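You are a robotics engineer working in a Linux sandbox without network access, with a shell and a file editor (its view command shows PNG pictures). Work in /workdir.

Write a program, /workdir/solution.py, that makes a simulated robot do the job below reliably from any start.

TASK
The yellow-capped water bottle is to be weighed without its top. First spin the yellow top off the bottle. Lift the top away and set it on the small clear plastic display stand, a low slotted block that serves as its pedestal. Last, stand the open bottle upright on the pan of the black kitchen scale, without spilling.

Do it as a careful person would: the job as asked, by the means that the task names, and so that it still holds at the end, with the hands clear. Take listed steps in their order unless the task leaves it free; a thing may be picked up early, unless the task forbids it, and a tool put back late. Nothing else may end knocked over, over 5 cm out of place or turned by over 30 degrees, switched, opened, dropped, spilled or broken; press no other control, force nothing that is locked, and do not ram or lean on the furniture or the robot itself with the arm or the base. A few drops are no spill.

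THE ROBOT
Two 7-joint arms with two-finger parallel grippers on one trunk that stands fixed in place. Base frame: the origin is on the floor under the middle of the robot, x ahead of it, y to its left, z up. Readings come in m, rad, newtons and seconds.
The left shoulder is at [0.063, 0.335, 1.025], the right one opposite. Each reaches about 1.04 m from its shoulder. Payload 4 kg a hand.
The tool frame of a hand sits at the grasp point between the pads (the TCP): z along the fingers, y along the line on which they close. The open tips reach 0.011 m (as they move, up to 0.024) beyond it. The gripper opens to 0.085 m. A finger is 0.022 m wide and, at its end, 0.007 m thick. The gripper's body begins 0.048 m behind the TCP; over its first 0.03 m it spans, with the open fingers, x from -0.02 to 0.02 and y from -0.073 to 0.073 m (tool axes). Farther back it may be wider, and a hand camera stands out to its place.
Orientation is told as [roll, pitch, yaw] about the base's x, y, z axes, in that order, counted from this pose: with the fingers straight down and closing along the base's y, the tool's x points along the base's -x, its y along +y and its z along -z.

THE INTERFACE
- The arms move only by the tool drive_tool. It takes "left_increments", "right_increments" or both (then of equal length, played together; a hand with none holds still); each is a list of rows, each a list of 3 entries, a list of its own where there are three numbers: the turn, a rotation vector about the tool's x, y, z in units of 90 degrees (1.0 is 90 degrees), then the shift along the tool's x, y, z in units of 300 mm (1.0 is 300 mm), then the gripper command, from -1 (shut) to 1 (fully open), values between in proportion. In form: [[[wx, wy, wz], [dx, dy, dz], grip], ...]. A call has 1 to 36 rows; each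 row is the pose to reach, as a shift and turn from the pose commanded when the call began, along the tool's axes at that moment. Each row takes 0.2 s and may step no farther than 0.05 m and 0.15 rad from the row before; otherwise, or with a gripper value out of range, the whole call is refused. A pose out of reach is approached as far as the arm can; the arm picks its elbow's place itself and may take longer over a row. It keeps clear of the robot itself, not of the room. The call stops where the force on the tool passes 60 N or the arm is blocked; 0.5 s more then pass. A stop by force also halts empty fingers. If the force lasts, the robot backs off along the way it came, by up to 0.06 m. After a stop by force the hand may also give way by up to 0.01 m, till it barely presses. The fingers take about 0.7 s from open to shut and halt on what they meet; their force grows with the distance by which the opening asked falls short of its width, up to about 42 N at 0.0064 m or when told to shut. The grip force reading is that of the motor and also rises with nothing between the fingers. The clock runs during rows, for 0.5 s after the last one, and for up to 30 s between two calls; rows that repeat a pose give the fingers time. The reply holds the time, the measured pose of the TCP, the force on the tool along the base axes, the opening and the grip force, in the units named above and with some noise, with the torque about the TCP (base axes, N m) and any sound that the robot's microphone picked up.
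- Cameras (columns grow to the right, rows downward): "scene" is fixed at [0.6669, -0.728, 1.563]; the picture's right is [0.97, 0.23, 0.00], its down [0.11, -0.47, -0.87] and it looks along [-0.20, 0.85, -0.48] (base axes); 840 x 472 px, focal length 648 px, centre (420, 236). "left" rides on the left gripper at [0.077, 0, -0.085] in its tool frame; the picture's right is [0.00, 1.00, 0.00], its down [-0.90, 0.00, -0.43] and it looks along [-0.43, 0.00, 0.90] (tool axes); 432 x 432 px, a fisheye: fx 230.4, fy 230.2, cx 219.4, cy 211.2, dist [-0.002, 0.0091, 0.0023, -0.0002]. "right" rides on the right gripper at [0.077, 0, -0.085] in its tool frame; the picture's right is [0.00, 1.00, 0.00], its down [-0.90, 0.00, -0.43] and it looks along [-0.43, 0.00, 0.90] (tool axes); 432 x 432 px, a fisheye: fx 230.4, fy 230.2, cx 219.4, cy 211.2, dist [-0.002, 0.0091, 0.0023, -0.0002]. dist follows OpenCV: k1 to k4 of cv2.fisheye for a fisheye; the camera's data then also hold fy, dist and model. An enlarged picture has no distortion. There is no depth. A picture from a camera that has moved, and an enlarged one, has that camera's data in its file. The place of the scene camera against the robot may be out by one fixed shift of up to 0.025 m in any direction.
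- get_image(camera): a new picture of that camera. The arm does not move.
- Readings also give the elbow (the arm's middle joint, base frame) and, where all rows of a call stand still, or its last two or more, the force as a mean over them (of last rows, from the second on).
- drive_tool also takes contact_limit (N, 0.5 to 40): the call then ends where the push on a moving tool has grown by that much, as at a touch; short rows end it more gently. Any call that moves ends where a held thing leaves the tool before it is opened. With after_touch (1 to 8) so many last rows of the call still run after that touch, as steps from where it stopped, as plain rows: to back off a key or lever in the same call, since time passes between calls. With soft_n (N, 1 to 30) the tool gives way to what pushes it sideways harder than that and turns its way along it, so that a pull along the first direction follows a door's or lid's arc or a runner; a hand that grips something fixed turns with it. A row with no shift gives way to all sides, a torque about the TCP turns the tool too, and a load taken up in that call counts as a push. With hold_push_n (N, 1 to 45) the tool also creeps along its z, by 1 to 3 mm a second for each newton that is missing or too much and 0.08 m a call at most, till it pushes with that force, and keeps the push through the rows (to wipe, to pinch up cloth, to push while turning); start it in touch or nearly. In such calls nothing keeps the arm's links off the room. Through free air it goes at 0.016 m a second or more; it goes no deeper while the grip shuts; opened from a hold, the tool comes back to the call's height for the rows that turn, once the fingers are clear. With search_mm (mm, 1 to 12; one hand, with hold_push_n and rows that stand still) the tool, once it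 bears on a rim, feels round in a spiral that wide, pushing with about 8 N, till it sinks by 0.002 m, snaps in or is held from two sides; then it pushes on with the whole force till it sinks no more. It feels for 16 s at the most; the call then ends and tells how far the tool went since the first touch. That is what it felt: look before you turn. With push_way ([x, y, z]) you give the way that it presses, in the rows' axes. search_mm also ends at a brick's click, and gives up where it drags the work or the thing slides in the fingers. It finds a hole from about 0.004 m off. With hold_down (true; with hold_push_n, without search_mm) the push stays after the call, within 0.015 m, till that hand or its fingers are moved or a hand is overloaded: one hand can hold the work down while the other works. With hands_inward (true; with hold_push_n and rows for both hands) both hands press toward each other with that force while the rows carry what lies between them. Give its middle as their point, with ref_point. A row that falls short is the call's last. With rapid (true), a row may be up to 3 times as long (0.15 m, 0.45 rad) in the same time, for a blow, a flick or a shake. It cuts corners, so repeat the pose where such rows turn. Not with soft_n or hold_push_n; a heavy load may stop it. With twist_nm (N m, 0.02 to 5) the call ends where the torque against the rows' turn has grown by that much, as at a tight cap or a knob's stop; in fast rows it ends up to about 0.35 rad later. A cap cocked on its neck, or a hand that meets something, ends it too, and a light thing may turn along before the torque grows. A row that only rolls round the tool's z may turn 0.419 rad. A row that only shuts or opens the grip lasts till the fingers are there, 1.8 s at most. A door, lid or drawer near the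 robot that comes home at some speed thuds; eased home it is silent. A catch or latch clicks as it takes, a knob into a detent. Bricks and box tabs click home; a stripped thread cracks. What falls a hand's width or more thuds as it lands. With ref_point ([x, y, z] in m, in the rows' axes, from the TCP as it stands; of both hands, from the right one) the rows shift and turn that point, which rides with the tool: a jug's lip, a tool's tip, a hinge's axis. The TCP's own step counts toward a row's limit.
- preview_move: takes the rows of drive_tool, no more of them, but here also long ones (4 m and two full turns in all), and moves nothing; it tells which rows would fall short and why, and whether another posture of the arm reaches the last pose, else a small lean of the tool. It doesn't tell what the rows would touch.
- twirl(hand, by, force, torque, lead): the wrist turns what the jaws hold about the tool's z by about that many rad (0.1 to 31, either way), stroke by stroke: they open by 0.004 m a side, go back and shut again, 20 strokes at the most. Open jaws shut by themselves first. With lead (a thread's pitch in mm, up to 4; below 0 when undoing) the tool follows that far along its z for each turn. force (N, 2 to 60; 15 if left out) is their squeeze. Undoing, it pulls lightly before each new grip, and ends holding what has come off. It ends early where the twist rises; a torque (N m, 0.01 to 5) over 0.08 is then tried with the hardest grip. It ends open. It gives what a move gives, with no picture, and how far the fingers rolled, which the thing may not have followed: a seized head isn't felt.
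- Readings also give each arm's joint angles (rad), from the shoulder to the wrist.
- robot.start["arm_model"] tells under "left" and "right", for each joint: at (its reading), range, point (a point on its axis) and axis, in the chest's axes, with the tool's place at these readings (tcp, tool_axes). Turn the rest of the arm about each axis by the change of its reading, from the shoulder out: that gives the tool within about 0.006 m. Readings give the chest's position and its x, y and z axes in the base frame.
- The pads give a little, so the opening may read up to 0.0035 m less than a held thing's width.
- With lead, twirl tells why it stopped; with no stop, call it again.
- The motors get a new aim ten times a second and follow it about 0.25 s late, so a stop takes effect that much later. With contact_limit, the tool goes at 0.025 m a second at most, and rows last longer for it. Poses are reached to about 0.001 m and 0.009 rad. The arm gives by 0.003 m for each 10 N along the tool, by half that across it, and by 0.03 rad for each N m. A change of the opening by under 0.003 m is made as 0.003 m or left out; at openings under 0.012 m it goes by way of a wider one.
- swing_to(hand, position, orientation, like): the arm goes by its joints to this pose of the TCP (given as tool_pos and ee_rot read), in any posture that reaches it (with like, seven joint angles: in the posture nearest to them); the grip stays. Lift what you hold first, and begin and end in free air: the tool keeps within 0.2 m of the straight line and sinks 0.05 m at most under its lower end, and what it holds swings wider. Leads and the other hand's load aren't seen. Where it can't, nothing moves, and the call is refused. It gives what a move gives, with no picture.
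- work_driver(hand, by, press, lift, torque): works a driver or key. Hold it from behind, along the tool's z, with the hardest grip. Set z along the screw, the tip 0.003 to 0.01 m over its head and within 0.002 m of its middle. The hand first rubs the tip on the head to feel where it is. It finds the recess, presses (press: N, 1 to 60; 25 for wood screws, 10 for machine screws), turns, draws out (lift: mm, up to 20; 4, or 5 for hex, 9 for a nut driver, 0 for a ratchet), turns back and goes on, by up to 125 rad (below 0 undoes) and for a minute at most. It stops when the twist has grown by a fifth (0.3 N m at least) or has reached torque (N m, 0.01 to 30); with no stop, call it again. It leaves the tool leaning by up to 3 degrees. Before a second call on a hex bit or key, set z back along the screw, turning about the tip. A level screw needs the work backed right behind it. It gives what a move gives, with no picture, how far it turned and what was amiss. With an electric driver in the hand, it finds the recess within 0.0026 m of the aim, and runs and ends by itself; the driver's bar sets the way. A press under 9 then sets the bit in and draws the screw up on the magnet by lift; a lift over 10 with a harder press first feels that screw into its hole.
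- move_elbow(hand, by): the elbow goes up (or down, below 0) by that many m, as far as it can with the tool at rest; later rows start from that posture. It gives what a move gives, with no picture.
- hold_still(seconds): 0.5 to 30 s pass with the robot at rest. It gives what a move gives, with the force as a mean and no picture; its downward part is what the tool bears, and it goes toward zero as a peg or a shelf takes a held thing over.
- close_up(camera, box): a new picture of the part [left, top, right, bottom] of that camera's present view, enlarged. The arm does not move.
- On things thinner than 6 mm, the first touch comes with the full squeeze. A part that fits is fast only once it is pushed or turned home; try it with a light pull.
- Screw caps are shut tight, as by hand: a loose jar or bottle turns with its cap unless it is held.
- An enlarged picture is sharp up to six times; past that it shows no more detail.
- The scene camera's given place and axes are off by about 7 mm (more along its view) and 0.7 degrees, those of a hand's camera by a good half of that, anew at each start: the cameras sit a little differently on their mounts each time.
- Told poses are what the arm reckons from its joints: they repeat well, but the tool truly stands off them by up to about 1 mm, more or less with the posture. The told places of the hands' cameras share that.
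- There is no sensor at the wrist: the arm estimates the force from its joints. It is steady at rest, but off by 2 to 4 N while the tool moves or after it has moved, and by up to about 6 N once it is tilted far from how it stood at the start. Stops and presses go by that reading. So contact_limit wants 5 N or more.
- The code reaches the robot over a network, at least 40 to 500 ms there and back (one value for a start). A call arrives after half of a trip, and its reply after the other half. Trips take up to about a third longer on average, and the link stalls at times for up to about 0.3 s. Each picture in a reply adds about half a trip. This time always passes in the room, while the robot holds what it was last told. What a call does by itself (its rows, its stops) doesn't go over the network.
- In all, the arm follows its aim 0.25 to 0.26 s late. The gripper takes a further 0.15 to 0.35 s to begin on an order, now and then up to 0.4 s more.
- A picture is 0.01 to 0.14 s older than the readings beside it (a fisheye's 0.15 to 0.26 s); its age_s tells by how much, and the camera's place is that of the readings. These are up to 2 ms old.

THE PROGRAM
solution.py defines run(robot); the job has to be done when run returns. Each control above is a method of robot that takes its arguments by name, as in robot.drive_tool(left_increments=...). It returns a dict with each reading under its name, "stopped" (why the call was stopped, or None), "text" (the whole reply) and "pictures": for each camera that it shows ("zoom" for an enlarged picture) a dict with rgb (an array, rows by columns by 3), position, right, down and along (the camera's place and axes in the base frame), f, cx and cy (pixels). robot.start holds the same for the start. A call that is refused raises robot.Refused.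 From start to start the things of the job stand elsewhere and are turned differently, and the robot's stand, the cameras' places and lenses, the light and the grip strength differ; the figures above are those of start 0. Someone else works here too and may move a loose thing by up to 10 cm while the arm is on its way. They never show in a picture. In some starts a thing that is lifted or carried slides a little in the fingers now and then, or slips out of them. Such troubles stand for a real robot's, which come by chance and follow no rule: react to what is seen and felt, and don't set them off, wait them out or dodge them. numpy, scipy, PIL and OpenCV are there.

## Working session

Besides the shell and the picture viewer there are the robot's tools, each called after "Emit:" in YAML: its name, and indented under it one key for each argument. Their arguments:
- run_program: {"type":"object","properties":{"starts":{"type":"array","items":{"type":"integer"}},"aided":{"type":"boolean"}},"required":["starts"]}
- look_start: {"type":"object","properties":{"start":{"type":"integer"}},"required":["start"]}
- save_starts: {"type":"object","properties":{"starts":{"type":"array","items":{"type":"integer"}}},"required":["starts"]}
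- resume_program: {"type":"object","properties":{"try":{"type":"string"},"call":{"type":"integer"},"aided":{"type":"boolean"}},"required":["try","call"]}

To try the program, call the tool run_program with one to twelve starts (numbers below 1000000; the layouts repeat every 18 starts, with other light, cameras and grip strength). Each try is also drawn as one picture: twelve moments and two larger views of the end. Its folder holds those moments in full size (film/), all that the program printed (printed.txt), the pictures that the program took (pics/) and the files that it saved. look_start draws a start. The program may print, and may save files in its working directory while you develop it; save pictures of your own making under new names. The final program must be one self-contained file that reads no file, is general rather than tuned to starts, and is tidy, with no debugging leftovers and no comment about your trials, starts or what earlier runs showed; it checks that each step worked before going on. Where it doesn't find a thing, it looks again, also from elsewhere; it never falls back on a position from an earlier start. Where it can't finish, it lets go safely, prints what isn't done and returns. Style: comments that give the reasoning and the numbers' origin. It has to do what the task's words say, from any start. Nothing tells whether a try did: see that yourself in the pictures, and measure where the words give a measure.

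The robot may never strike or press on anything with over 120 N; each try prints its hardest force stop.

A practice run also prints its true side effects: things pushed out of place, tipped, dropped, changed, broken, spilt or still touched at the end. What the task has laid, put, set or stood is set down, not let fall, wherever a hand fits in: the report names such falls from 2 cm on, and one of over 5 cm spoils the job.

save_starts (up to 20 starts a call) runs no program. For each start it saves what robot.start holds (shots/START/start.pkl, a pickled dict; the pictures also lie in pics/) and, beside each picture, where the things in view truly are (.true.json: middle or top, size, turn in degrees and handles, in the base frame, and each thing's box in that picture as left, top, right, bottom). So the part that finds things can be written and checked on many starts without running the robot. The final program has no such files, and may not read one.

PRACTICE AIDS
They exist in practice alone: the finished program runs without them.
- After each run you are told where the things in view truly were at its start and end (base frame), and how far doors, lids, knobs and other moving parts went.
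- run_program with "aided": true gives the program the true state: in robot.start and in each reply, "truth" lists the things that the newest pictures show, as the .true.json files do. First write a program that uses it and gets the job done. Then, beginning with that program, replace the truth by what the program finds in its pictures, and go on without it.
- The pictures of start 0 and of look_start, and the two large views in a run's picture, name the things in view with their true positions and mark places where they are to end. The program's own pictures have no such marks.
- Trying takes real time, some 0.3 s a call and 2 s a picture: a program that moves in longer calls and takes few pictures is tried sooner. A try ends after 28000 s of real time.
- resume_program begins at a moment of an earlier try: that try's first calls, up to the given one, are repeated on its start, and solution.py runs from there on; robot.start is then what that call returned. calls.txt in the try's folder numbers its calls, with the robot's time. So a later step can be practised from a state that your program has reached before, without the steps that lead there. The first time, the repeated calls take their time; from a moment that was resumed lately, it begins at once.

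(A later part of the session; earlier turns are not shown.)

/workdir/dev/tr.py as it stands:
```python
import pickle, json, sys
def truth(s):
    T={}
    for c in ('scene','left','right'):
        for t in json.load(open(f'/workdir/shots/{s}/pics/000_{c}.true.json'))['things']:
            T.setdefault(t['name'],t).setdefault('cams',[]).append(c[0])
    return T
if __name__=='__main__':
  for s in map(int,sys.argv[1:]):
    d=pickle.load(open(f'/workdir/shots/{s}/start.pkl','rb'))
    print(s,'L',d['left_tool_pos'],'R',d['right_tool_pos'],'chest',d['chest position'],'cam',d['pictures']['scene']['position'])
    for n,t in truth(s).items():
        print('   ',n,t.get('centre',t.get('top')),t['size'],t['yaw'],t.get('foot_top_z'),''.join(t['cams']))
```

```bash
cd /workdir; sed -i "s/t\['size'\],t\['yaw'\]/t.get('size'),t.get('yaw')/" dev/tr.py; python3 dev/tr.py $(seq 0 17) | grep -v "^    lid\|index card"; cat shots/2/pics/000_scene.true.json
```

```text
0 L [0.3576, 0.1164, 1.234] R [0.3551, -0.1245, 1.2339] chest [-0.0, 0.0001, 1.0249] cam [ 0.6669 -0.728   1.563 ]
    water bottle [0.423, -0.115, 1.016] [0.064, 0.064, 0.213] 149.0 [0.91, 1.123] slr
    slotted display stand [0.525, 0.177, 0.917] [0.062, 0.05, 0.014] 140.0 [0.91, 0.924] slr
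    kitchen scale pan [0.846, 0.105, 0.928] [0.146, 0.14] -90.0 None slr
    ink pad [0.558, -0.23, 0.918] [0.11, 0.144, 0.016] -90.0 [0.91, 0.926] slr
1 L [0.3576, 0.1167, 1.2341] R [0.3339, -0.1733, 1.2338] chest [0.0001, -0.0, 1.0247] cam [ 0.6861 -0.496   1.7967]
    water bottle [0.711, -0.136, 1.016] [0.064, 0.064, 0.213] 6.0 [0.91, 1.123] slr
    slotted display stand [0.441, 0.057, 0.917] [0.062, 0.05, 0.014] 178.0 [0.91, 0.924] slr
    kitchen scale pan [0.759, 0.13, 0.928] [0.146, 0.14] -90.0 None slr
    ink pad [0.558, -0.28, 0.918] [0.11, 0.144, 0.016] -90.0 [0.91, 0.926] slr
    kitchen scale tare button [0.655, 0.075, 0.929] None None None slr
2 L [0.3728, 0.0503, 1.234] R [0.3098, -0.2138, 1.2335] chest [-0.0001, 0.0, 1.0247] cam [0.4688 0.6118 1.7437]
    water bottle [0.425, -0.283, 1.016] [0.064, 0.064, 0.213] -144.0 [0.91, 1.123] slr
    slotted display stand [0.436, -0.017, 0.917] [0.062, 0.05, 0.014] -133.0 [0.91, 0.924] slr
    kitchen scale pan [0.803, 0.13, 0.928] [0.146, 0.14] -90.0 None slr
    ink pad [0.558, -0.28, 0.918] [0.11, 0.144, 0.016] -90.0 [0.91, 0.926] slr
    kitchen scale tare button [0.699, 0.075, 0.929] None None None slr
3 L [0.3564, 0.1187, 1.2561] R [0.3525, -0.1324, 1.2342] chest [-0.0003, 0.0001, 1.0246] cam [ 0.5808 -0.6145  1.6858]
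    water bottle [0.484, -0.121, 1.016] [0.064, 0.064, 0.213] 64.0 [0.91, 1.123] slr
    slotted display stand [0.446, 0.133, 0.917] [0.062, 0.05, 0.014] 172.0 [0.91, 0.924] slr
    kitchen scale pan [0.743, 0.13, 0.928] [0.146, 0.14] -90.0 None slr
    ink pad [0.558, -0.28, 0.918] [0.11, 0.144, 0.016] -90.0 [0.91, 0.926] slr
    kitchen scale tare button [0.639, 0.075, 0.929] None None None slr
4 L [0.3508, 0.1368, 1.2339] R [0.349, -0.1402, 1.2341] chest [-0.0002, -0.0001, 1.0248] cam [0.7468 0.5452 1.7091]
    water bottle [0.501, -0.101, 1.016] [0.064, 0.064, 0.213] 59.0 [0.91, 1.123] slr
    slotted display stand [0.411, 0.083, 0.917] [0.062, 0.05, 0.014] 47.0 [0.91, 0.924] slr
    kitchen scale pan [0.672, 0.13, 0.928] [0.146, 0.14] -90.0 None slr
    kitchen scale tare button [0.568, 0.075, 0.929] None None None slr
    ink pad [0.558, -0.28, 0.918] [0.11, 0.144, 0.016] -90.0 [0.91, 0.926] slr
    kitchen scale [0.654, 0.13, 0.919] [0.17, 0.22, 0.018] -90.0 [0.91, 0.928] slr
5 L [0.3631, 0.101, 1.234] R [0.3285, -0.1831, 1.234] chest [-0.0001, -0.0001, 1.025] cam [0.3918 0.5416 1.762 ]
    water bottle [0.754, -0.129, 1.016] [0.064, 0.064, 0.213] -106.0 [0.91, 1.123] slr
    slotted display stand [0.705, 0.0, 0.917] [0.062, 0.05, 0.014] -19.0 [0.91, 0.924] slr
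    kitchen scale pan [0.846, 0.159, 0.928] [0.146, 0.14] -90.0 None slr
    ink pad [0.558, -0.33, 0.918] [0.11, 0.144, 0.016] -90.0 [0.91, 0.926] slr
6 L [0.3487, 0.1408, 1.2341] R [0.3106, -0.5739, 1.2339] chest [0.0001, 0.0001, 1.0249] cam [ 0.4577 -0.8765  1.7473]
    water bottle [0.668, -0.148, 1.016] [0.064, 0.064, 0.213] 16.0 [0.91, 1.123] slr
    slotted display stand [0.695, 0.254, 0.917] [0.062, 0.05, 0.014] -171.0 [0.91, 0.924] slr
    kitchen scale pan [0.898, 0.13, 0.928] [0.146, 0.14] -90.0 None slr
    microfibre cloth [0.529, -0.602, 0.913] None None None slr
7 L [0.35, 0.1389, 1.2343] R [0.2997, -0.5852, 1.2341] chest [0.0, -0.0, 1.0248] cam [ 0.5281 -0.7894  1.9299]
    water bottle [0.707, -0.131, 1.016] [0.064, 0.064, 0.213] 53.0 [0.91, 1.123] slr
    slotted display stand [0.518, -0.045, 0.917] [0.062, 0.05, 0.014] 140.0 [0.91, 0.924] slr
    kitchen scale pan [0.896, 0.216, 0.928] [0.146, 0.14] -90.0 None slr
    microfibre cloth [0.579, -0.602, 0.913] None None None slr
8 L [0.3421, 0.1547, 1.2338] R [0.3466, -0.1452, 1.2341] chest [0.0, 0.0001, 1.025] cam [0.867  0.5954 1.6882]
    water bottle [0.76, -0.072, 1.016] [0.064, 0.064, 0.213] 47.0 [0.91, 1.123] slr
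    slotted display stand [0.637, 0.034, 0.917] [0.062, 0.05, 0.014] -2.0 [0.91, 0.924] slr
    kitchen scale pan [0.852, 0.13, 0.928] [0.146, 0.14] -90.0 None slr
    ink pad [0.608, -0.28, 0.918] [0.11, 0.144, 0.016] -90.0 [0.91, 0.926] slr
9 L [0.3686, 0.0755, 1.2343] R [0.3384, -0.1636, 1.2338] chest [-0.0001, 0.0001, 1.0249] cam [0.6738 0.8063 1.9633]
    water bottle [0.709, -0.183, 1.016] [0.064, 0.064, 0.213] 134.0 [0.91, 1.123] slr
    slotted display stand [0.527, 0.015, 0.917] [0.062, 0.05, 0.014] 3.0 [0.91, 0.924] slr
    kitchen scale pan [0.72, 0.13, 0.928] [0.146, 0.14] -90.0 None slr
    kitchen scale tare button [0.616, 0.075, 0.929] None None None slr
    ink pad [0.558, -0.28, 0.918] [0.11, 0.144, 0.016] -90.0 [0.91, 0.926] slr
10 L [0.355, 0.1242, 1.2344] R [0.3213, -0.1958, 1.2342] chest [-0.0001, -0.0001, 1.0249] cam [ 0.2596 -0.5305  1.787 ]
    water bottle [0.711, -0.17, 1.016] [0.064, 0.064, 0.213] -81.0 [0.91, 1.123] slr
    slotted display stand [0.422, -0.094, 0.917] [0.062, 0.05, 0.014] 28.0 [0.91, 0.924] slr
    kitchen scale pan [0.784, 0.13, 0.928] [0.146, 0.14] -90.0 None slr
    ink pad [0.558, -0.28, 0.918] [0.11, 0.144, 0.016] -90.0 [0.91, 0.926] slr
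    kitchen scale tare button [0.68, 0.075, 0.929] None None None slr
11 L [0.3574, 0.1176, 1.2339] R [0.319, -0.1989, 1.2336] chest [0.0001, 0.0, 1.0247] cam [0.4349 0.9812 1.749 ]
    water bottle [0.456, -0.096, 1.016] [0.064, 0.064, 0.213] 120.0 [0.91, 1.123] slr
    slotted display stand [0.453, 0.064, 0.917] [0.062, 0.05, 0.014] -69.0 [0.91, 0.924] slr
    kitchen scale pan [0.846, -0.024, 0.928] [0.146, 0.14] -90.0 None slr
    ink pad [0.558, -0.38, 0.918] [0.11, 0.144, 0.016] -90.0 [0.91, 0.926] slr
12 L [0.3502, 0.137, 1.2339] R [0.324, -0.1915, 1.2339] chest [0.0, 0.0001, 1.0248] cam [0.7293 0.5767 1.6982]
    water bottle [0.503, -0.131, 1.016] [0.064, 0.064, 0.213] 126.0 [0.91, 1.123] slr
    slotted display stand [0.656, -0.053, 0.917] [0.062, 0.05, 0.014] -2.0 [0.91, 0.924] slr
    kitchen scale pan [0.735, 0.13, 0.928] [0.146, 0.14] -90.0 None slr
    ink pad [0.558, -0.28, 0.918] [0.11, 0.144, 0.016] -90.0 [0.91, 0.926] slr
    kitchen scale tare button [0.631, 0.075, 0.929] None None None slr
13 L [0.3512, 0.1346, 1.2341] R [0.3506, -0.1379, 1.2345] chest [-0.0001, -0.0001, 1.0247] cam [0.878  0.6059 1.7188]
    water bottle [0.575, -0.103, 1.016] [0.064, 0.064, 0.213] 124.0 [0.91, 1.123] slr
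    slotted display stand [0.594, -0.016, 0.917] [0.062, 0.05, 0.014] 174.0 [0.91, 0.924] slr
    kitchen scale pan [0.896, 0.139, 0.928] [0.146, 0.14] -90.0 None slr
    ink pad [0.608, -0.33, 0.918] [0.11, 0.144, 0.016] -90.0 [0.91, 0.926] slr
14 L [0.3541, 0.1269, 1.234] R [0.3436, -0.1529, 1.2339] chest [-0.0001, 0.0001, 1.0248] cam [0.6538 0.6493 1.7205]
    water bottle [0.68, -0.089, 1.016] [0.064, 0.064, 0.213] -154.0 [0.91, 1.123] slr
    slotted display stand [0.519, 0.12, 0.917] [0.062, 0.05, 0.014] -138.0 [0.91, 0.924] slr
    kitchen scale pan [0.846, 0.14, 0.928] [0.146, 0.14] -90.0 None slr
    ink pad [0.558, -0.23, 0.918] [0.11, 0.144, 0.016] -90.0 [0.91, 0.926] slr
15 L [0.3611, 0.1063, 1.2342] R [0.337, -0.1669, 1.234] chest [-0.0001, -0.0001, 1.0249] cam [0.7744 0.9654 1.7457]
    water bottle [0.825, -0.119, 1.016] [0.064, 0.064, 0.213] 33.0 [0.91, 1.123] slr
    slotted display stand [0.68, -0.082, 0.917] [0.062, 0.05, 0.014] -85.0 [0.91, 0.924] slr
    kitchen scale pan [0.822, 0.08, 0.928] [0.146, 0.14] -90.0 None slr
    ink pad [0.608, -0.33, 0.918] [0.11, 0.144, 0.016] -90.0 [0.91, 0.926] slr
16 L [0.3682, 0.077, 1.2571] R [0.3307, -0.1778, 1.2337] chest [0.0, -0.0, 1.0247] cam [ 0.1599 -0.4823  1.687 ]
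    water bottle [0.499, -0.144, 1.016] [0.064, 0.064, 0.213] 47.0 [0.91, 1.123] slr
    slotted display stand [0.656, -0.053, 0.917] [0.062, 0.05, 0.014] 124.0 [0.91, 0.924] slr
    kitchen scale pan [0.709, 0.13, 0.928] [0.146, 0.14] -90.0 None slr
    ink pad [0.558, -0.28, 0.918] [0.11, 0.144, 0.016] -90.0 [0.91, 0.926] slr
    kitchen scale tare button [0.605, 0.075, 0.929] None None None slr
17 L [0.3336, 0.1746, 1.2332] R [0.3576, -0.1171, 1.2339] chest [0.0001, 0.0, 1.025] cam [ 0.0849 -0.5236  1.456 ]
    water bottle [0.478, -0.089, 1.016] [0.064, 0.064, 0.213] -91.0 [0.91, 1.123] slr
    slotted display stand [0.562, 0.244, 0.917] [0.062, 0.05, 0.014] -81.0 [0.91, 0.924] slr
    kitchen scale pan [0.747, 0.13, 0.928] [0.146, 0.14] -90.0 None slr
    ink pad [0.608, -0.28, 0.918] [0.11, 0.144, 0.016] -90.0 [0.91, 0.926] slr
    kitchen scale tare button [0.643, 0.075, 0.929] None None None slr
{"time_s": 0.0, "things": [{"name": "water bottle", "centre": [0.425, -0.283, 1.016], "size": [0.064, 0.064, 0.213], "yaw": -144.0, "tilt": 0, "foot_top_z": [0.91, 1.123], "box": [467, 167, 502, 252]}, {"name": "lid", "centre": [0.425, -0.283, 1.12], "size": [0.032, 0.032, 0.013], "yaw": -144.0, "tilt": 0, "foot_top_z": [1.113, 1.126], "box": [481, 157, 498, 171]}, {"name": "slotted display stand", "centre": [0.436, -0.017, 0.917], "size": [0.062, 0.05, 0.014], "yaw": -133.0, "tilt": 0, "foot_top_z": [0.91, 0.924], "box": [452, 322, 493, 357]}, {"name": "kitchen scale pan", "top": [0.803, 0.13, 0.928], "size": [0.146, 0.14], "yaw": -90.0}, {"name": "ink pad", "centre": [0.558, -0.28, 0.918], "size": [0.11, 0.144, 0.016], "yaw": -90.0, "tilt": 0, "foot_top_z": [0.91, 0.926], "box": [385, 219, 455, 259]}, {"name": "index card", "centre": [0.52, 0.32, 0.911], "size": [0.127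, 0.076, 0.002], "yaw": 180.0, "tilt": 0, "foot_top_z": [0.91, 0.912]}, {"name": "kitchen scale tare button", "centre": [0.699, 0.075, 0.929], "handles": [[0.699, 0.075, 0.931]], "moves": "slides", "axis": [0.0, 0.0, -1.0], "now": -0.0, "shut_open": [0.0, 0.002], "box": [315, 359, 325, 369]}]}
```

```bash
cd /workdir; cat > dev/mont2.py <<'E'
import pickle, numpy as np, cv2
ims=[]
for s in range(6):
    d=pickle.load(open(f'shots/{s}/start.pkl','rb'))
    for c in ('right','left'):
        im=d['pictures'][c]['rgb'][:,:,::-1].copy()
        cv2.putText(im,str(s),(10,30),0,1,(0,0,255),2)
        ims.append(im)
cv2.imwrite(f'dev/hand.png',np.vstack([np.hstack(ims[i:i+4]) for i in (0,4,8)]))
E
python3 dev/mont2.py
```

```text
(no output)
```

View /workdir/dev/hand.png

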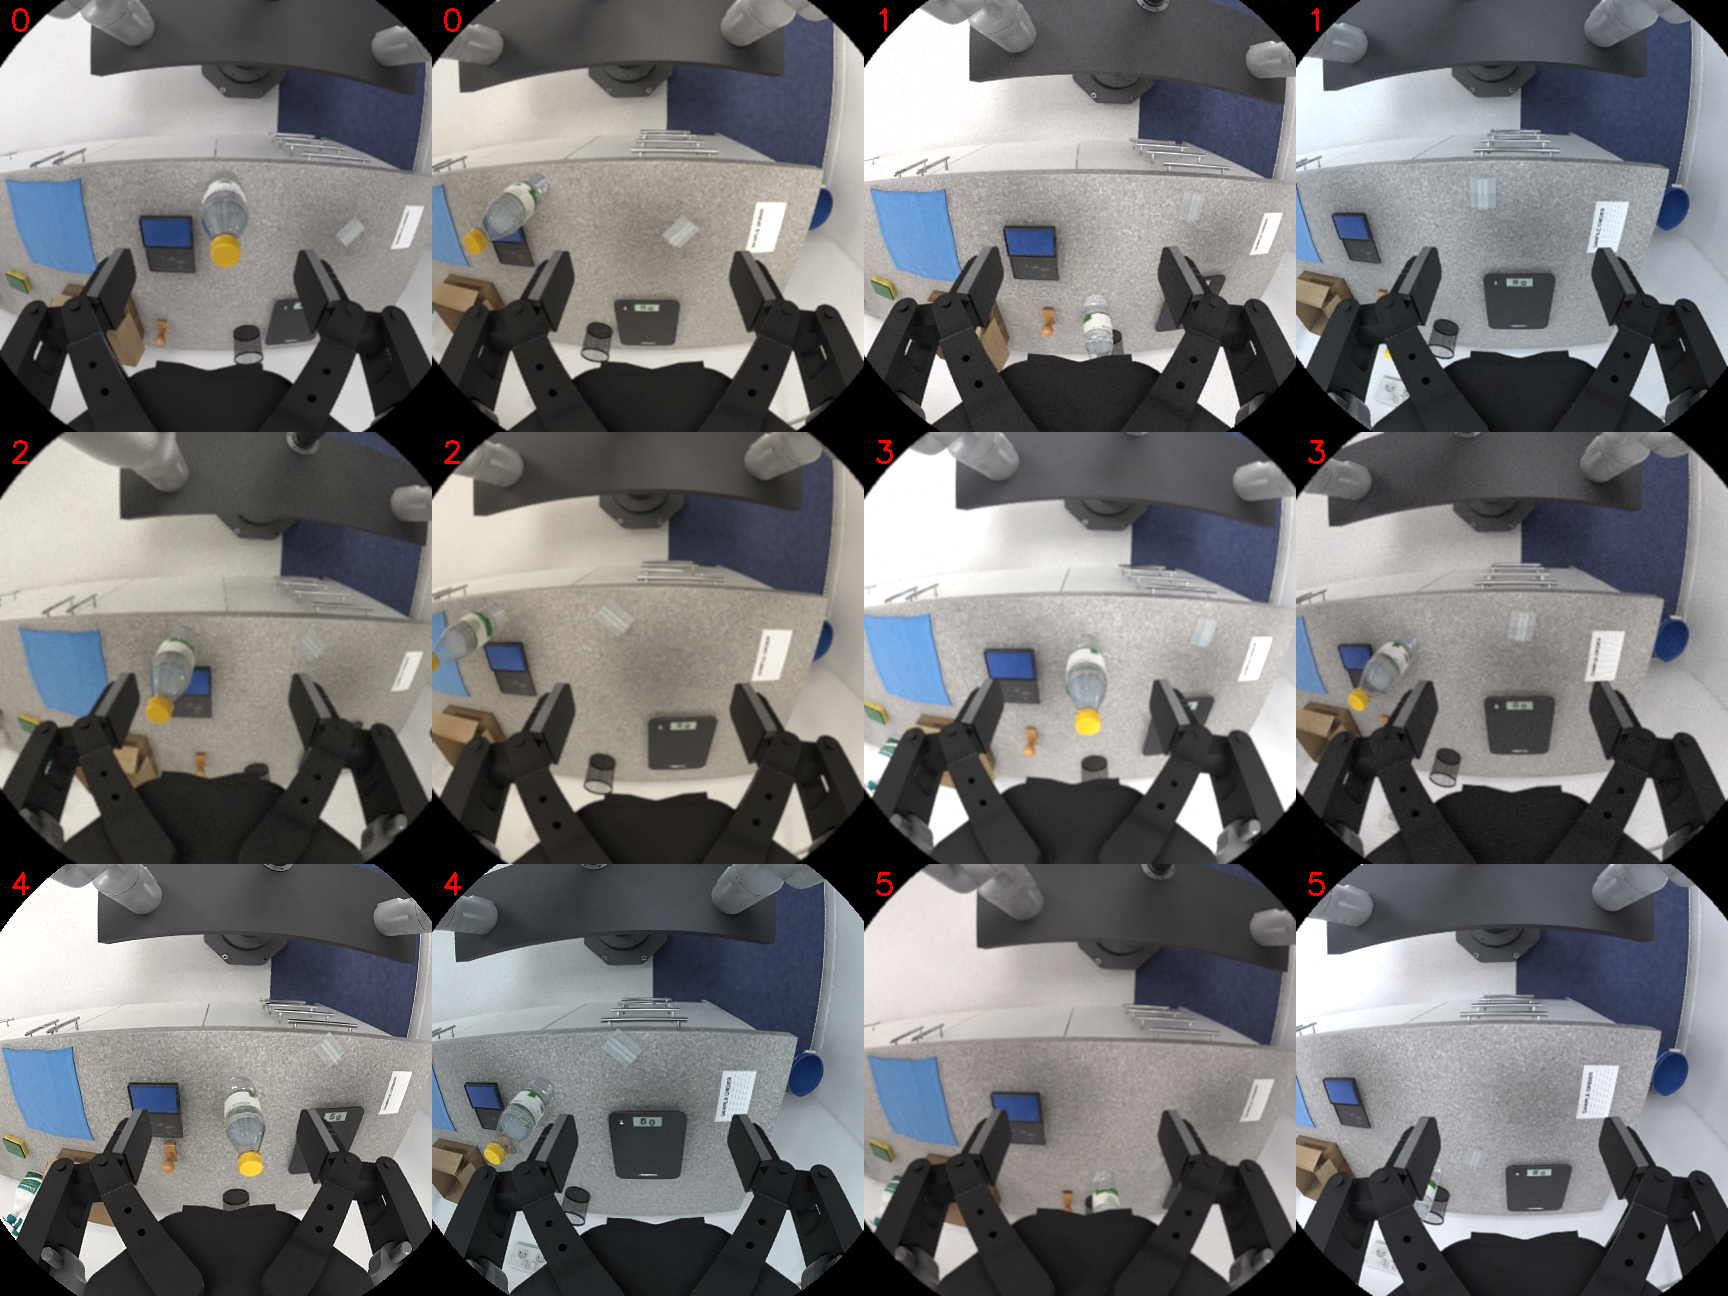

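```bash
cd /workdir; cat > dev/base.py <<'E'
import numpy as np, cv2, pickle
from scipy.spatial.transform import Rotation as Rot
R0=np.diag([-1.,1,-1])
def rotm(e): return Rot.from_euler('xyz',e).as_matrix()@R0
def eul(R): return Rot.from_matrix(R@R0).as_euler('xyz')
class Bot:
    def __init__(s,robot):
        s.r=robot; s.last=robot.start; s.grip={'left':1.,'right':1.}
    def upd(s,r):
        if 'left_tool_pos' in r: s.last=r
        return r
    def pose(s,h): return np.array(s.last[h+'_tool_pos']),rotm(s.last[h+'_ee_rot'])
    def move(s,h,p=None,R=None,step=0.04,ang=0.13,grip=None,**kw):
        if grip is not None: s.grip[h]=grip
        while True:
            p0,Ra=s.pose(h)
            p1=p0 if p is None else np.array(p,float); R1=Ra if R is None else R
            d=Ra.T@(p1-p0); w=Rot.from_matrix(Ra.T@R1).as_rotvec()
            n=int(max(np.ceil(np.linalg.norm(d)/step),np.ceil(np.linalg.norm(w)/ang),1))
            rows=[[list(w*k/n/(np.pi/2)),list(d*k/n/0.3),s.grip[h]] for k in range(1,min(n,36)+1)]
            r=s.upd(s.r.drive_tool(**{h+'_increments':rows},**kw))
            if n<=36 or r['stopped']: return r
def T(r,name):
    for t in r['truth']:
        if t['name']==name: return t
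E
cat dev/base.py > solution.py; cat >> solution.py <<'E'
def run(robot):
    b=Bot(robot)
    print(robot.start.keys()); print(robot.start['truth'])
    st=np.array(T(robot.start,'slotted display stand')['centre'])
    r=b.move('left',st+[0,0,0.15]); print(r['text']); print(r.keys(), r['pictures'].keys())
    r=robot.close_up(camera='left',box=[160,170,280,290]); print(r['text'], {k:v for k,v in r['pictures']['zoom'].items() if k!='rgb'}, r['pictures']['zoom']['rgb'].shape)
    r=b.move('left',st+[0,0,0.05]); print(r['text'])
    r=robot.close_up(camera='left',box=[140,150,300,310])
    r=robot.get_image(camera='left'); print(r.keys(), r['text'])
    r=robot.close_up(camera='scene',box=[420,270,500,330]);print(r['text'], {k:v for k,v in r['pictures']['zoom'].items() if k!='rgb'}, r['pictures']['zoom']['rgb'].shape)
    r=robot.close_up(camera='scene',box=[260,260,440,440])
    r=robot.close_up(camera='scene',box=[560,290,760,460])
    r=b.move('left',st+[0,0,0.3]); print(r['text'])
    r=robot.preview_move(left_increments=[[[0,0,0],[-1.5,0,0],1]]); print(r)
E
```

```text
(no output)
```

Emit:
run_program:
  starts: [0]
  aided: true

```text
start 0: the program ran to its end; ended at 7 s after 10 calls; force stops 0; side effects: none; picture: runs/002_start0/film.png
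truly, at the start (base frame, m): water bottle middle [0.423, -0.115, 1.016], turned 149.0 degrees; lid middle [0.423, -0.115, 1.12], turned 149.0 degrees; slotted display stand middle [0.525, 0.177, 0.917], turned 140.0 degrees; kitchen scale pan top [0.846, 0.105, 0.928], turned -90.0 degrees; ink pad middle [0.558, -0.23, 0.918], turned -90.0 degrees; index card middle [0.52, 0.37, 0.911], turned 180.0 degrees
truly, at the end (base frame, m): water bottle middle [0.423, -0.115, 1.016], turned 149.0 degrees; lid middle [0.423, -0.115, 1.12], turned 149.0 degrees; slotted display stand middle [0.525, 0.177, 0.917], turned 140.0 degrees; kitchen scale pan top [0.846, 0.105, 0.928], turned -90.0 degrees; index card middle [0.52, 0.37, 0.911], turned 180.0 degrees; ink pad middle [0.558, -0.23, 0.918], turned -90.0 degrees; kitchen scale tare button middle [0.742, 0.05, 0.929], slid to -0.0 (shut 0.0, open 0.002); kitchen scale middle [0.828, 0.105, 0.919], turned -90.0 degrees
truly, parts that move: kitchen scale tare button slides from 0 (shut) to 2 (open) mm: -0 at the start, -0 to -0 on the way, -0 at the end; top left service counter drawer slides from 0 (shut) to 475 (open) mm: 0 at the start, 0 to 0 on the way, 0 at the end; second left service counter drawer slides from 0 (shut) to 475 (open) mm: 0 at the start, 0 to 0 on the way, 0 at the end
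722, 0.234 , 0.    ]), 'down': array([ 0.1133, -0.4708, -0.8749]), 'along': array([-0.2047,  0.8506, -0.4842]), 'f': 5100.8, 'cx': 105.3, 'cy': -267.5, 'age_s': 0.101} (472, 840, 3)
time_s: 6.6
left_tool_pos: [0.5245, 0.1772, 1.2171]
left_ee_rot: [0.0, 0.0, 0.0]
left_ft_force: [-0.4, 1.1, -0.5]
left_wrist_torque: [-0.12, 0.1, -0.03]
left_width: 0.0853
left_gripper_force: 0.1
left_joint angles: [0.298, 0.508, -0.045, 0.623, 0.024, 2.009, 2.813]
left_elbow: [0.257, 0.275, 1.393]
right_tool_pos: [0.3552, -0.1245, 1.2338]
right_ee_rot: [-0.002, 0.0, -0.002]
right_ft_force: [-0.9, -0.2, 0.3]
right_wrist_torque: [0.05, -0.04, -0.12]
right_width: 0.0853
right_gripper_force: 0.0
right_joint angles: [0.559, 0.15, -0.061, 1.089, 0.01, 1.904, 2.525]
right_elbow: [0.116, -0.301, 1.4409]
left joints allow a turn about the tool's z of: [0.349, -6.109]
chest position: [0.0001, 0.0001, 1.0249]
chest axes: [[1.0, 0.0, -0.0001], [0.0, 1.0, 0.0], [0.0001, 0.0, 1.0]]
{'stopped': None, 'text': 'left hand would fall short: row 1 (row 1: joint 6 at its end (1 is at the shoulder); short by 0.421 m and 0.035 rad; no clear posture reaches the last pose from here)', 'left hand would fall short': 'row 1 (row 1: joint 6 at its end (1 is at the shoulder); short by 0.421 m and 0.035 rad; no clear posture reaches the last pose from here)', 'truth': [{'name': 'water bottle', 'centre': [0.423, -0.115, 1.016], 'size': [0.064, 0.064, 0.213], 'yaw': 149.0, 'tilt': 0, 'foot_top_z': [0.91, 1.123]}, {'name': 'lid', 'centre': [0.423, -0.115, 1.12], 'size': [0.032, 0.032, 0.013], 'yaw': 149.0, 'tilt': 0, 'foot_top_z': [1.113, 1.126]}, {'name': 'slotted display stand', 'centre': [0.525, 0.177, 0.917], 'size': [0.062, 0.05, 0.014], 'yaw': 140.0, 'tilt': 0, 'foot_top_z': [0.91, 0.924]}, {'name': 'kitchen scale pan',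 'top': [0.846, 0.105, 0.928], 'size': [0.146, 0.14], 'yaw': -90.0}, {'name': 'index card', 'centre': [0.52, 0.37, 0.911], 'size': [0.127, 0.076, 0.002], 'yaw': 180.0, 'tilt': 0, 'foot_top_z': [0.91, 0.912]}, {'name': 'ink pad', 'centre': [0.558, -0.23, 0.918], 'size': [0.11, 0.144, 0.016], 'yaw': -90.0, 'tilt': 0, 'foot_top_z': [0.91, 0.926]}, {'name': 'kitchen scale tare button', 'centre': [0.742, 0.05, 0.929], 'handles': [[0.742, 0.05, 0.931]], 'moves': 'slides', 'axis': [0.0, 0.0, -1.0], 'now': -0.0, 'shut_open': [0.0, 0.002]}, {'name': 'kitchen scale', 'centre': [0.828, 0.105, 0.919], 'size': [0.17, 0.22, 0.018], 'yaw': -90.0, 'tilt': 0, 'foot_top_z': [0.91, 0.928]}], 'pictures': {}}
```

```bash
cd /workdir; ls -R runs/002_start0 | head -60; cat runs/002_start0/calls.txt | cut -c1-200; grep -v "^right_\|^chest\|^left_" runs/002_start0/printed.txt | cut -c1-700 | head -30
```

```text
runs/002_start0:
calls.txt
film
film.png
pics
printed.txt
solution.py

runs/002_start0/film:
00_0s.png
01_0s.png
02_0s.png
03_7s.png
04_7s.png
05_7s.png
06_7s.png
07_7s.png
08_7s.png
09_7s.png
10_7s.png
11_7s.png

runs/002_start0/pics:
000_left.json
000_left.png
000_right.json
000_right.png
000_scene.json
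000_scene.png
002_zoom.json
002_zoom.png
004_zoom.json
004_zoom.png
005_left.json
005_left.png
006_zoom.json
006_zoom.png
007_zoom.json
007_zoom.png
008_zoom.json
008_zoom.png
1 2.1 s drive_tool
2 2.2 s close_up
3 3.5 s drive_tool
4 3.6 s close_up
5 3.8 s get_image
6 4.0 s close_up
7 4.2 s close_up
8 4.4 s close_up
9 6.6 s drive_tool
10 6.7 s preview_move
dict_keys(['stopped', 'text', 'time_s', 'left_tool_pos', 'left_ee_rot', 'left_ft_force', 'left_wrist_torque', 'left_width', 'left_gripper_force', 'left_joint angles', 'left_elbow', 'right_tool_pos', 'right_ee_rot', 'right_ft_force', 'right_wrist_torque', 'right_width', 'right_gripper_force', 'right_joint angles', 'right_elbow', 'chest position', 'chest axes', 'truth', 'pictures', 'arm_model'])
[{'name': 'water bottle', 'centre': [0.423, -0.115, 1.016], 'size': [0.064, 0.064, 0.213], 'yaw': 149.0, 'tilt': 0, 'foot_top_z': [0.91, 1.123]}, {'name': 'lid', 'centre': [0.423, -0.115, 1.12], 'size': [0.032, 0.032, 0.013], 'yaw': 149.0, 'tilt': 0, 'foot_top_z': [1.113, 1.126]}, {'name': 'slotted display stand', 'centre': [0.525, 0.177, 0.917], 'size': [0.062, 0.05, 0.014], 'yaw': 140.0, 'tilt': 0, 'foot_top_z': [0.91, 0.924]}, {'name': 'kitchen scale pan', 'top': [0.846, 0.105, 0.928], 'size': [0.146, 0.14], 'yaw': -90.0}, {'name': 'ink pad', 'centre': [0.558, -0.23, 0.918], 'size': [0.11, 0.144, 0.016], 'yaw': -90.0, 'tilt': 0, 'foot_top_z': [0.91, 0.926]}, {'name': 'index card', 'centre
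time_s: 2.1
left joints allow a turn about the tool's z of: [0.349, -6.283]
dict_keys(['stopped', 'text', 'time_s', 'left_tool_pos', 'left_ee_rot', 'left_ft_force', 'left_wrist_torque', 'left_width', 'left_gripper_force', 'left_joint angles', 'left_elbow', 'right_tool_pos', 'right_ee_rot', 'right_ft_force', 'right_wrist_torque', 'right_width', 'right_gripper_force', 'right_joint angles', 'right_elbow', "left joints allow a turn about the tool's z of", 'chest position', 'chest axes', 'truth', 'pictures']) dict_keys([])
3.37 times; it has an f, cx and cy of its own {'position': array([0.4489, 0.1776, 1.1519]), 'right': array([-9.0e-04,  1.0e+00,  1.4e-03]), 'down': array([9.038e-01, 2.000e-04, 4.280e-01]), 'along': array([ 0.428 ,  0.0016, -0.9038]), 'f': 777.4, 'cx': 213.4, 'cy': 145.9, 'age_s': 0.184} (432, 432, 3)
time_s: 3.5
left joints allow a turn about the tool's z of: [1.047, -6.283]
dict_keys(['stopped', 'text', 'taken', 'truth', 'pictures']) taken
7.87 times; it has an f, cx and cy of its own {'position': array([ 0.6669, -0.728 ,  1.563 ]), 'right': array([0.9722, 0.234 , 0.    ]), 'down': array([ 0.1133, -0.4708, -0.8749]), 'along': array([-0.2047,  0.8506, -0.4842]), 'f': 5100.8, 'cx': 105.3, 'cy': -267.5, 'age_s': 0.101} (472, 840, 3)
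time_s: 6.6
left joints allow a turn about the tool's z of: [0.349, -6.109]
{'stopped': None, 'text': 'left hand would fall short: row 1 (row 1: joint 6 at its end (1 is at the shoulder); short by 0.421 m and 0.035 rad; no clear posture reaches the last pose from here)', 'left hand would fall short': 'row 1 (row 1: joint 6 at its end (1 is at the shoulder); short by 0.421 m and 0.035 rad; no clear posture reaches the last pose from here)', 'truth': [{'name': 'water bottle', 'centre': [0.423, -0.115, 1.016], 'size': [0.064, 0.064, 0.213], 'yaw': 149.0, 'tilt': 0, 'foot_top_z': [0.91, 1.123]}, {'name': 'lid', 'centre': [0.423, -0.115, 1.12], 'size': [0.032, 0.032, 0.013], 'yaw': 149.0, 'tilt': 0, 'foot_top_z': [1.113, 1.126]}, {'name': 'slotted display stand', 'centre
```

```bash
cd /workdir/runs/002_start0/pics; python3 -c "
import cv2,numpy as np
L=lambda n:cv2.imread(n+'.png')
a=np.hstack([L('002_zoom'),L('004_zoom'),L('005_left'),np.zeros((432,384,3),np.uint8)])
b=np.hstack([L('006_zoom'),L('007_zoom')])
cv2.imwrite('/workdir/dev/v.png',np.vstack([a,b]))
"
```

```text
(no output)
```

View /workdir/dev/v.png

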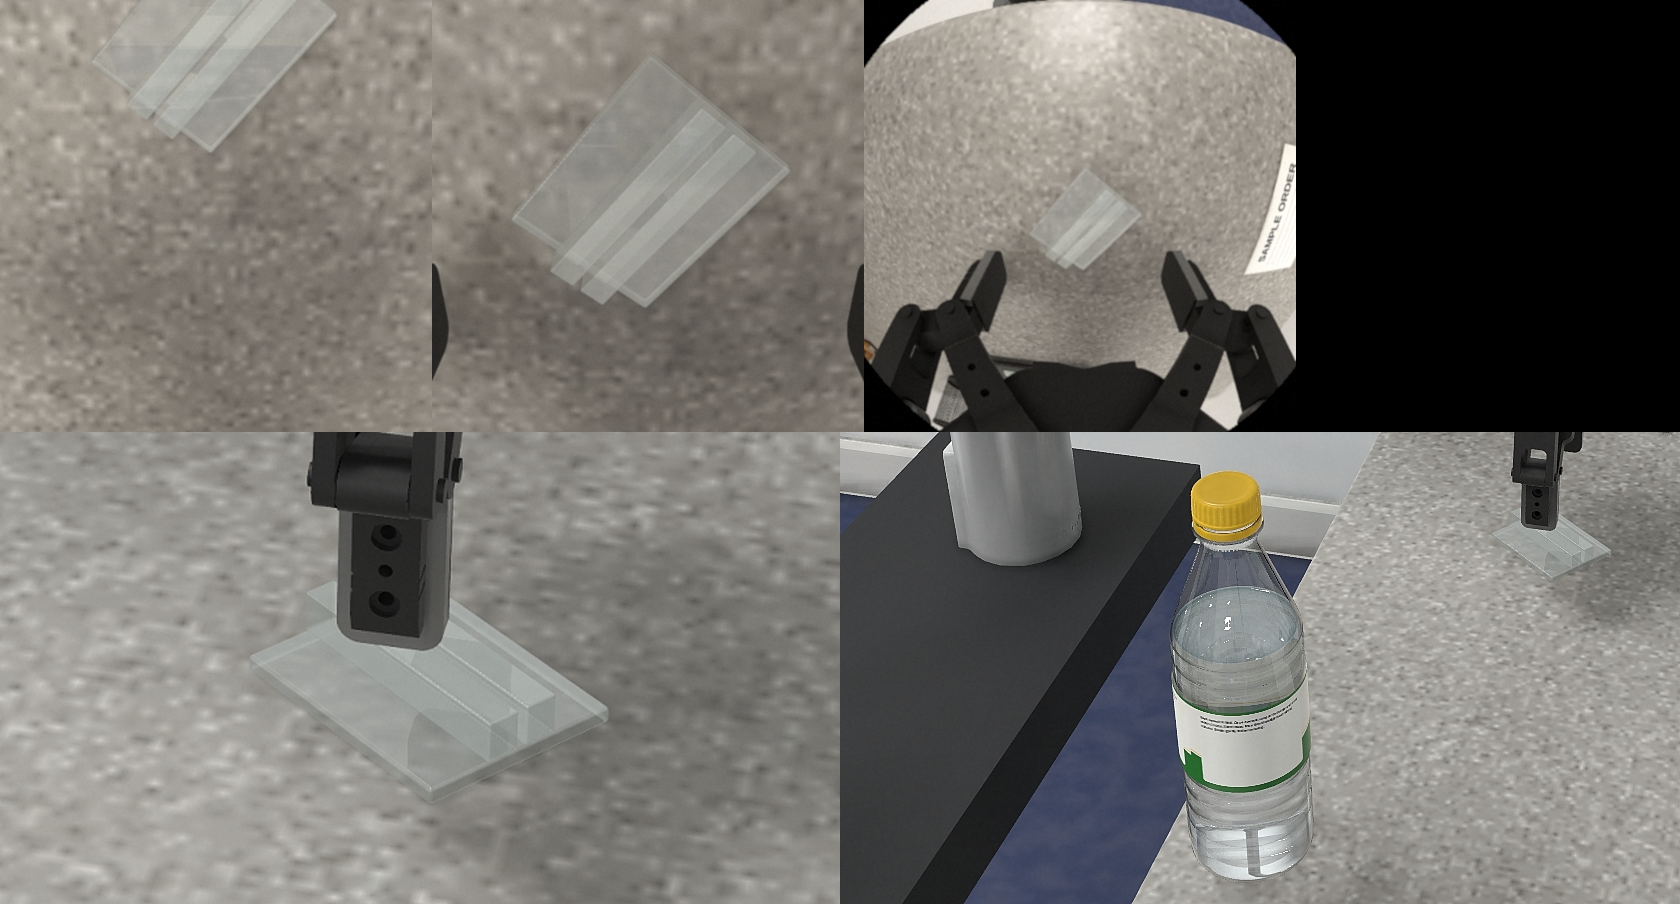

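```bash
cd /workdir; cat > dev/kin.py <<'E'
def rod(a,t):
    K=np.array([[0,-a[2],a[1]],[a[2],0,-a[0]],[-a[1],a[0],0]])
    return np.eye(3)+np.sin(t)*K+(1-np.cos(t))*K@K
class Arm:
    def __init__(s,start,h):
        m=start['arm_model'][h]; C=np.array(start['chest axes']).T; c=np.array(start['chest position'])
        s.q0=np.array(m['at']); s.lim=np.array(m['range']); s.pt=np.array(m['point'])@C.T+c
        s.ax=np.array(m['axis'])@C.T; s.ax/=np.linalg.norm(s.ax,axis=1)[:,None]
        s.tcp=C@m['tcp']+c; s.R=C@np.array(m['tool_axes']).T; s.sh=s.pt[1]
    def fk(s,q):
        R=np.eye(3); t=np.zeros(3); P=[];A=[]
        for i in range(7):
            P.append(R@s.pt[i]+t); A.append(R@s.ax[i])
            Ri=rod(s.ax[i],q[i]-s.q0[i]); t=t+R@(s.pt[i]-Ri@s.pt[i]); R=R@Ri
        return R@s.tcp+t,R@s.R,np.array(P),np.array(A)
    def ik(s,p,R,seed):
        q=np.array(seed,float); free=[0,1,3,4,5,6]
        for it in range(60):
            t,Rt,P,A=s.fk(q)
            e=np.r_[p-t,0.3*Rot.from_matrix(R@Rt.T).as_rotvec()]
            if np.linalg.norm(e)<3e-4: return q
            J=np.r_[np.cross(A,t-P).T,0.3*A.T][:,free]
            d=np.linalg.solve(J.T@J+1e-4*np.eye(6),J.T@e)
            q[free]+=d*min(1,0.4/np.abs(d).max()); q=np.clip(q,s.lim[:,0],s.lim[:,1])
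        return None
def side(yaw):
    z=np.array([np.cos(yaw),np.sin(yaw),0]); x=np.array([0,0,1.]); return np.c_[x,np.cross(z,x),z]
def down(yaw,tilt=0.):
    return Rot.from_euler('ZY',[yaw,-tilt]).as_matrix()@R0
E
cat dev/base.py dev/kin.py > dev/t1.py; cat >> dev/t1.py <<'E'
np.set_printoptions(precision=2,suppress=True,linewidth=150)
d=pickle.load(open('shots/0/start.pkl','rb'))
L=Arm(d,'left');R=Arm(d,'right')
print(L.fk([0.298, 0.508, -0.045, 0.623, 0.024, 2.009, 2.813])[0].round(4))
for nm,A in (('L',L),('R',R)):
  for b in [(0.425,-0.283),(0.423,-0.115),(0.5,-0.1),(0.825,-0.119),(0.896,0.216),(0.67,0.13)]:
    az=np.arctan2(b[1]-A.sh[1],b[0]-A.sh[0])
    for off in (-0.8,-0.4,0,0.4,0.8,1.2):
        q=A.ik(np.r_[b,1.0],side(az+off),[(-az if nm=='L' else az),0.8,0,1.7,0,-0.9,0])
        if q is not None: print(nm,b,off,q,'elbow',A.fk(q)[2][3])
for r in (0.4,0.45,0.5,0.53,0.55,0.58,0.6,0.65,0.68,0.69,0.7):
    print(r,[L.ik(L.sh*[1,1,0]+[r,0,z],down(0)@rod([0,0,1],np.pi),[0,0.5,0,1,0,1.5,0]) for z in (1.17,0.95)])
E
python3 dev/t1.py
```

```text
[0.52 0.18 1.22]
L (0.425, -0.283) -0.8 [ 0.61  1.01  0.    1.48  1.3  -1.37 -0.63] elbow [0.35 0.13 1.25]
L (0.425, -0.283) -0.4 [ 0.75  0.89  0.    1.86  0.73 -1.27 -0.26] elbow [0.3  0.11 1.29]
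L (0.425, -0.283) 0 [ 1.02  0.85  0.    2.01  0.02 -1.29 -0.  ] elbow [0.23 0.06 1.3 ]
L (0.425, -0.283) 0.4 [ 1.3   0.88  0.    1.87 -0.7  -1.27  0.24] elbow [0.15 0.02 1.29]
L (0.425, -0.283) 0.8 [ 1.45  1.    0.    1.5  -1.28 -1.36  0.61] elbow [ 0.11 -0.02  1.25]
L (0.425, -0.283) 1.2 [ 1.48  1.23  0.    0.89 -1.61 -1.63  1.02] elbow [ 0.1  -0.06  1.16]
L (0.423, -0.115) -0.8 [ 0.33  0.87  0.    1.94  1.38 -1.5  -0.33] elbow [0.37 0.23 1.3 ]
L (0.423, -0.115) -0.4 [ 0.48  0.81  0.    2.3   0.81 -1.55 -0.02] elbow [0.33 0.19 1.31]
L (0.423, -0.115) 0 [ 0.87  0.82  0.    2.46  0.02 -1.71  0.  ] elbow [0.26 0.1  1.31]
L (0.423, -0.115) 0.4 [ 1.27  0.81  0.    2.31 -0.78 -1.56  0.01] elbow [0.16 0.04 1.31]
L (0.423, -0.115) 0.8 [ 1.44  0.86  0.    1.96 -1.35 -1.5   0.31] elbow [0.11 0.01 1.3 ]
L (0.423, -0.115) 1.2 [ 1.44  1.    0.    1.5  -1.71 -1.68  0.63] elbow [ 0.11 -0.02  1.25]
L (0.5, -0.1) -0.8 [ 0.26  0.9   0.    1.81  1.34 -1.47 -0.42] elbow [0.38 0.25 1.29]
L (0.5, -0.1) -0.4 [ 0.41  0.82  0.    2.17  0.77 -1.47 -0.1 ] elbow [0.34 0.21 1.31]
L (0.5, -0.1) 0 [ 0.76  0.81  0.    2.33  0.02 -1.57 -0.  ] elbow [0.29 0.12 1.31]
L (0.5, -0.1) 0.4 [ 1.11  0.82  0.    2.19 -0.74 -1.47  0.09] elbow [0.2  0.06 1.31]
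L (0.5, -0.1) 0.8 [ 1.28  0.9   0.    1.83 -1.32 -1.46  0.4 ] elbow [0.16 0.02 1.29]
L (0.5, -0.1) 1.2 [ 1.29  1.05  0.    1.35 -1.68 -1.66  0.73] elbow [ 0.17 -0.02  1.23]
L (0.825, -0.119) -0.8 [ 0.21  1.38  0.    0.54  1.41 -1.16 -1.19] elbow [0.47 0.25 1.11]
L (0.825, -0.119) -0.4 [ 0.33  1.12  0.    1.17  0.81 -0.91 -0.58] elbow [0.42 0.21 1.21]
L (0.825, -0.119) 0 [ 0.52  1.05  0.    1.35  0.02 -0.83 -0.01] elbow [0.38 0.15 1.23]
L (0.825, -0.119) 0.4 [ 0.72  1.12  0.    1.18 -0.78 -0.9   0.55] elbow [0.35 0.08 1.21]
L (0.825, -0.119) 0.8 [ 0.85  1.36  0.    0.58 -1.39 -1.14  1.17] elbow [0.34 0.03 1.11]
L (0.896, 0.216) -0.8 [-0.21  1.24  0.    0.87  1.34 -1.21 -0.99] elbow [0.45 0.42 1.16]
L (0.896, 0.216) -0.4 [-0.08  1.05  0.    1.37  0.77 -1.   -0.48] elbow [0.42 0.37 1.24]
L (0.896, 0.216) 0 [ 0.13  0.99  0.    1.53  0.01 -0.95 -0.01] elbow [0.41 0.29 1.26]
L (0.896, 0.216) 0.4 [ 0.34  1.04  0.    1.38 -0.74 -1.    0.46] elbow [0.4  0.21 1.24]
L (0.896, 0.216) 0.8 [ 0.47  1.23  0.    0.89 -1.33 -1.2   0.97] elbow [0.42 0.15 1.16]
L (0.67, 0.13) -0.8 [-0.17  0.93  0.    1.73  1.32 -1.44 -0.47] elbow [0.39 0.39 1.28]
L (0.67, 0.13) -0.4 [-0.02  0.84  0.    2.09  0.75 -1.41 -0.15] elbow [0.37 0.34 1.31]
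L (0.67, 0.13) 0 [ 0.3   0.82  0.    2.24  0.02 -1.49 -0.  ] elbow [0.35 0.24 1.31]
L (0.67, 0.13) 0.4 [ 0.63  0.83  0.    2.11 -0.72 -1.42  0.13] elbow [0.31 0.15 1.31]
L (0.67, 0.13) 0.8 [ 0.79  0.92  0.    1.75 -1.3  -1.43  0.45] elbow [0.3  0.1  1.28]
L (0.67, 0.13) 1.2 [ 0.81  1.09  0.    1.24 -1.65 -1.66  0.8 ] elbow [0.32 0.06 1.22]
R (0.425, -0.283) -0.8 [ 1.1   0.82  0.    2.46 -1.75 -1.55 -0.14] elbow [ 0.21 -0.06  1.31]
R (0.425, -0.283) 0.8 [-0.84  0.82  0.    2.43  1.78 -1.55  0.1 ] elbow [ 0.26 -0.56  1.31]
R (0.425, -0.283) 1.2 [-0.71  0.84  0.    2.06  2.04 -1.68 -0.22] elbow [ 0.29 -0.54  1.31]
R (0.423, -0.115) -0.8 [ 1.35  0.81  0.    2.35 -1.61 -1.57 -0.02] elbow [ 0.13 -0.03  1.31]
R (0.423, -0.115) 0.8 [-0.29  0.81  0.    2.32  1.64 -1.57 -0.01] elbow [ 0.35 -0.42  1.31]
R (0.423, -0.115) 1.2 [-0.21  0.87  0.    1.93  1.94 -1.7  -0.32] elbow [ 0.37 -0.4   1.3 ]
R (0.5, -0.1) -0.8 [ 1.15  0.82  0.    2.17 -1.46 -1.55  0.15] elbow [ 0.19 -0.05  1.31]
R (0.5, -0.1) 0.4 [-0.05  0.83  0.    2.52  0.95 -1.69  0.17] elbow [ 0.37 -0.35  1.31]
R (0.5, -0.1) 0.8 [-0.19  0.83  0.    2.15  1.48 -1.56 -0.17] elbow [ 0.36 -0.39  1.31]
R (0.5, -0.1) 1.2 [-0.16  0.93  0.    1.73  1.82 -1.7  -0.47] elbow [ 0.39 -0.39  1.28]
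R (0.825, -0.119) -0.8 [ 0.63  1.13  0.    1.16 -1.29 -1.26  0.81] elbow [ 0.37 -0.11  1.21]
R (0.825, -0.119) -0.4 [ 0.5   0.97  0.    1.58 -0.71 -1.1   0.37] elbow [ 0.37 -0.17  1.26]
R (0.825, -0.119) 0 [ 0.26  0.93  0.    1.73  0.02 -1.08 -0.01] elbow [ 0.39 -0.25  1.28]
R (0.825, -0.119) 0.4 [ 0.03  0.98  0.    1.57  0.74 -1.11 -0.38] elbow [ 0.41 -0.32  1.26]
R (0.825, -0.119) 0.8 [-0.1   1.13  0.    1.14  1.31 -1.27 -0.83] elbow [ 0.44 -0.37  1.2 ]
R (0.896, 0.216) -0.4 [ 0.74  1.45  0.    0.37 -1.2  -0.6   1.13] elbow [ 0.37 -0.05  1.08]
R (0.896, 0.216) 0 [ 0.57  1.3   0.    0.72  0.02 -0.45 -0.02] elbow [ 0.4  -0.11  1.14]
R (0.896, 0.216) 0.4 [ 0.41  1.46  0.    0.33  1.24 -0.61 -1.17] elbow [ 0.45 -0.17  1.07]
R (0.67, 0.13) -0.8 [ 1.03  1.08  0.    1.29 -1.28 -1.3   0.73] elbow [ 0.26 -0.02  1.22]
R (0.67, 0.13) -0.4 [ 0.89  0.94  0.    1.69 -0.7  -1.17  0.32] elbow [ 0.28 -0.07  1.27]
R (0.67, 0.13) 0 [ 0.64  0.9   0.    1.83  0.02 -1.16 -0.01] elbow [ 0.33 -0.14  1.29]
R (0.67, 0.13) 0.4 [ 0.39  0.94  0.    1.68  0.73 -1.17 -0.34] elbow [ 0.38 -0.2   1.27]
R (0.67, 0.13) 0.8 [ 0.26  1.08  0.    1.27  1.3  -1.31 -0.75] elbow [ 0.42 -0.24  1.22]
R (0.67, 0.13) 1.2 [ 0.23  1.41  0.    0.47  1.59 -1.62 -1.27] elbow [ 0.47 -0.24  1.09]
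0.4 [array([-0.02,  0.22,  0.  ,  1.21,  0.  ,  1.71,  0.02]), array([-0.02,  0.33,  0.  ,  1.79,  0.  ,  1.02,  0.02])]
0.45 [array([-0.01,  0.35,  0.  ,  1.03, -0.  ,  1.76,  0.01]), array([-0.01,  0.43,  0.  ,  1.63,  0.  ,  1.08,  0.01])]
0.5 [array([-0.01,  0.49,  0.  ,  0.8 , -0.  ,  1.84,  0.01]), array([-0.01,  0.54,  0.  ,  1.45,  0.  ,  1.15,  0.01])]
0.53 [array([-0.01,  0.6 ,  0.  ,  0.62, -0.  ,  1.92,  0.01]), array([-0.01,  0.6 ,  0.  ,  1.33,  0.  ,  1.21,  0.01])]
0.55 [array([-0.01,  0.68,  0.  ,  0.47, -0.  ,  1.99,  0.01]), array([-0.01,  0.65,  0.  ,  1.25,  0.  ,  1.25,  0.01])]
0.58 [None, array([-0.01,  0.72,  0.  ,  1.11, -0.  ,  1.31,  0.01])]
0.6 [None, array([-0.01,  0.78,  0.  ,  1.  , -0.  ,  1.36,  0.01])]
0.65 [None, array([-0.01,  0.94,  0.  ,  0.68, -0.  ,  1.52,  0.01])]
0.68 [None, array([-0.01,  1.08,  0.  ,  0.39, -0.  ,  1.68,  0.01])]
0.69 [None, array([-0.01,  1.16,  0.  ,  0.21, -0.  ,  1.78,  0.01])]
0.7 [None, None]
```

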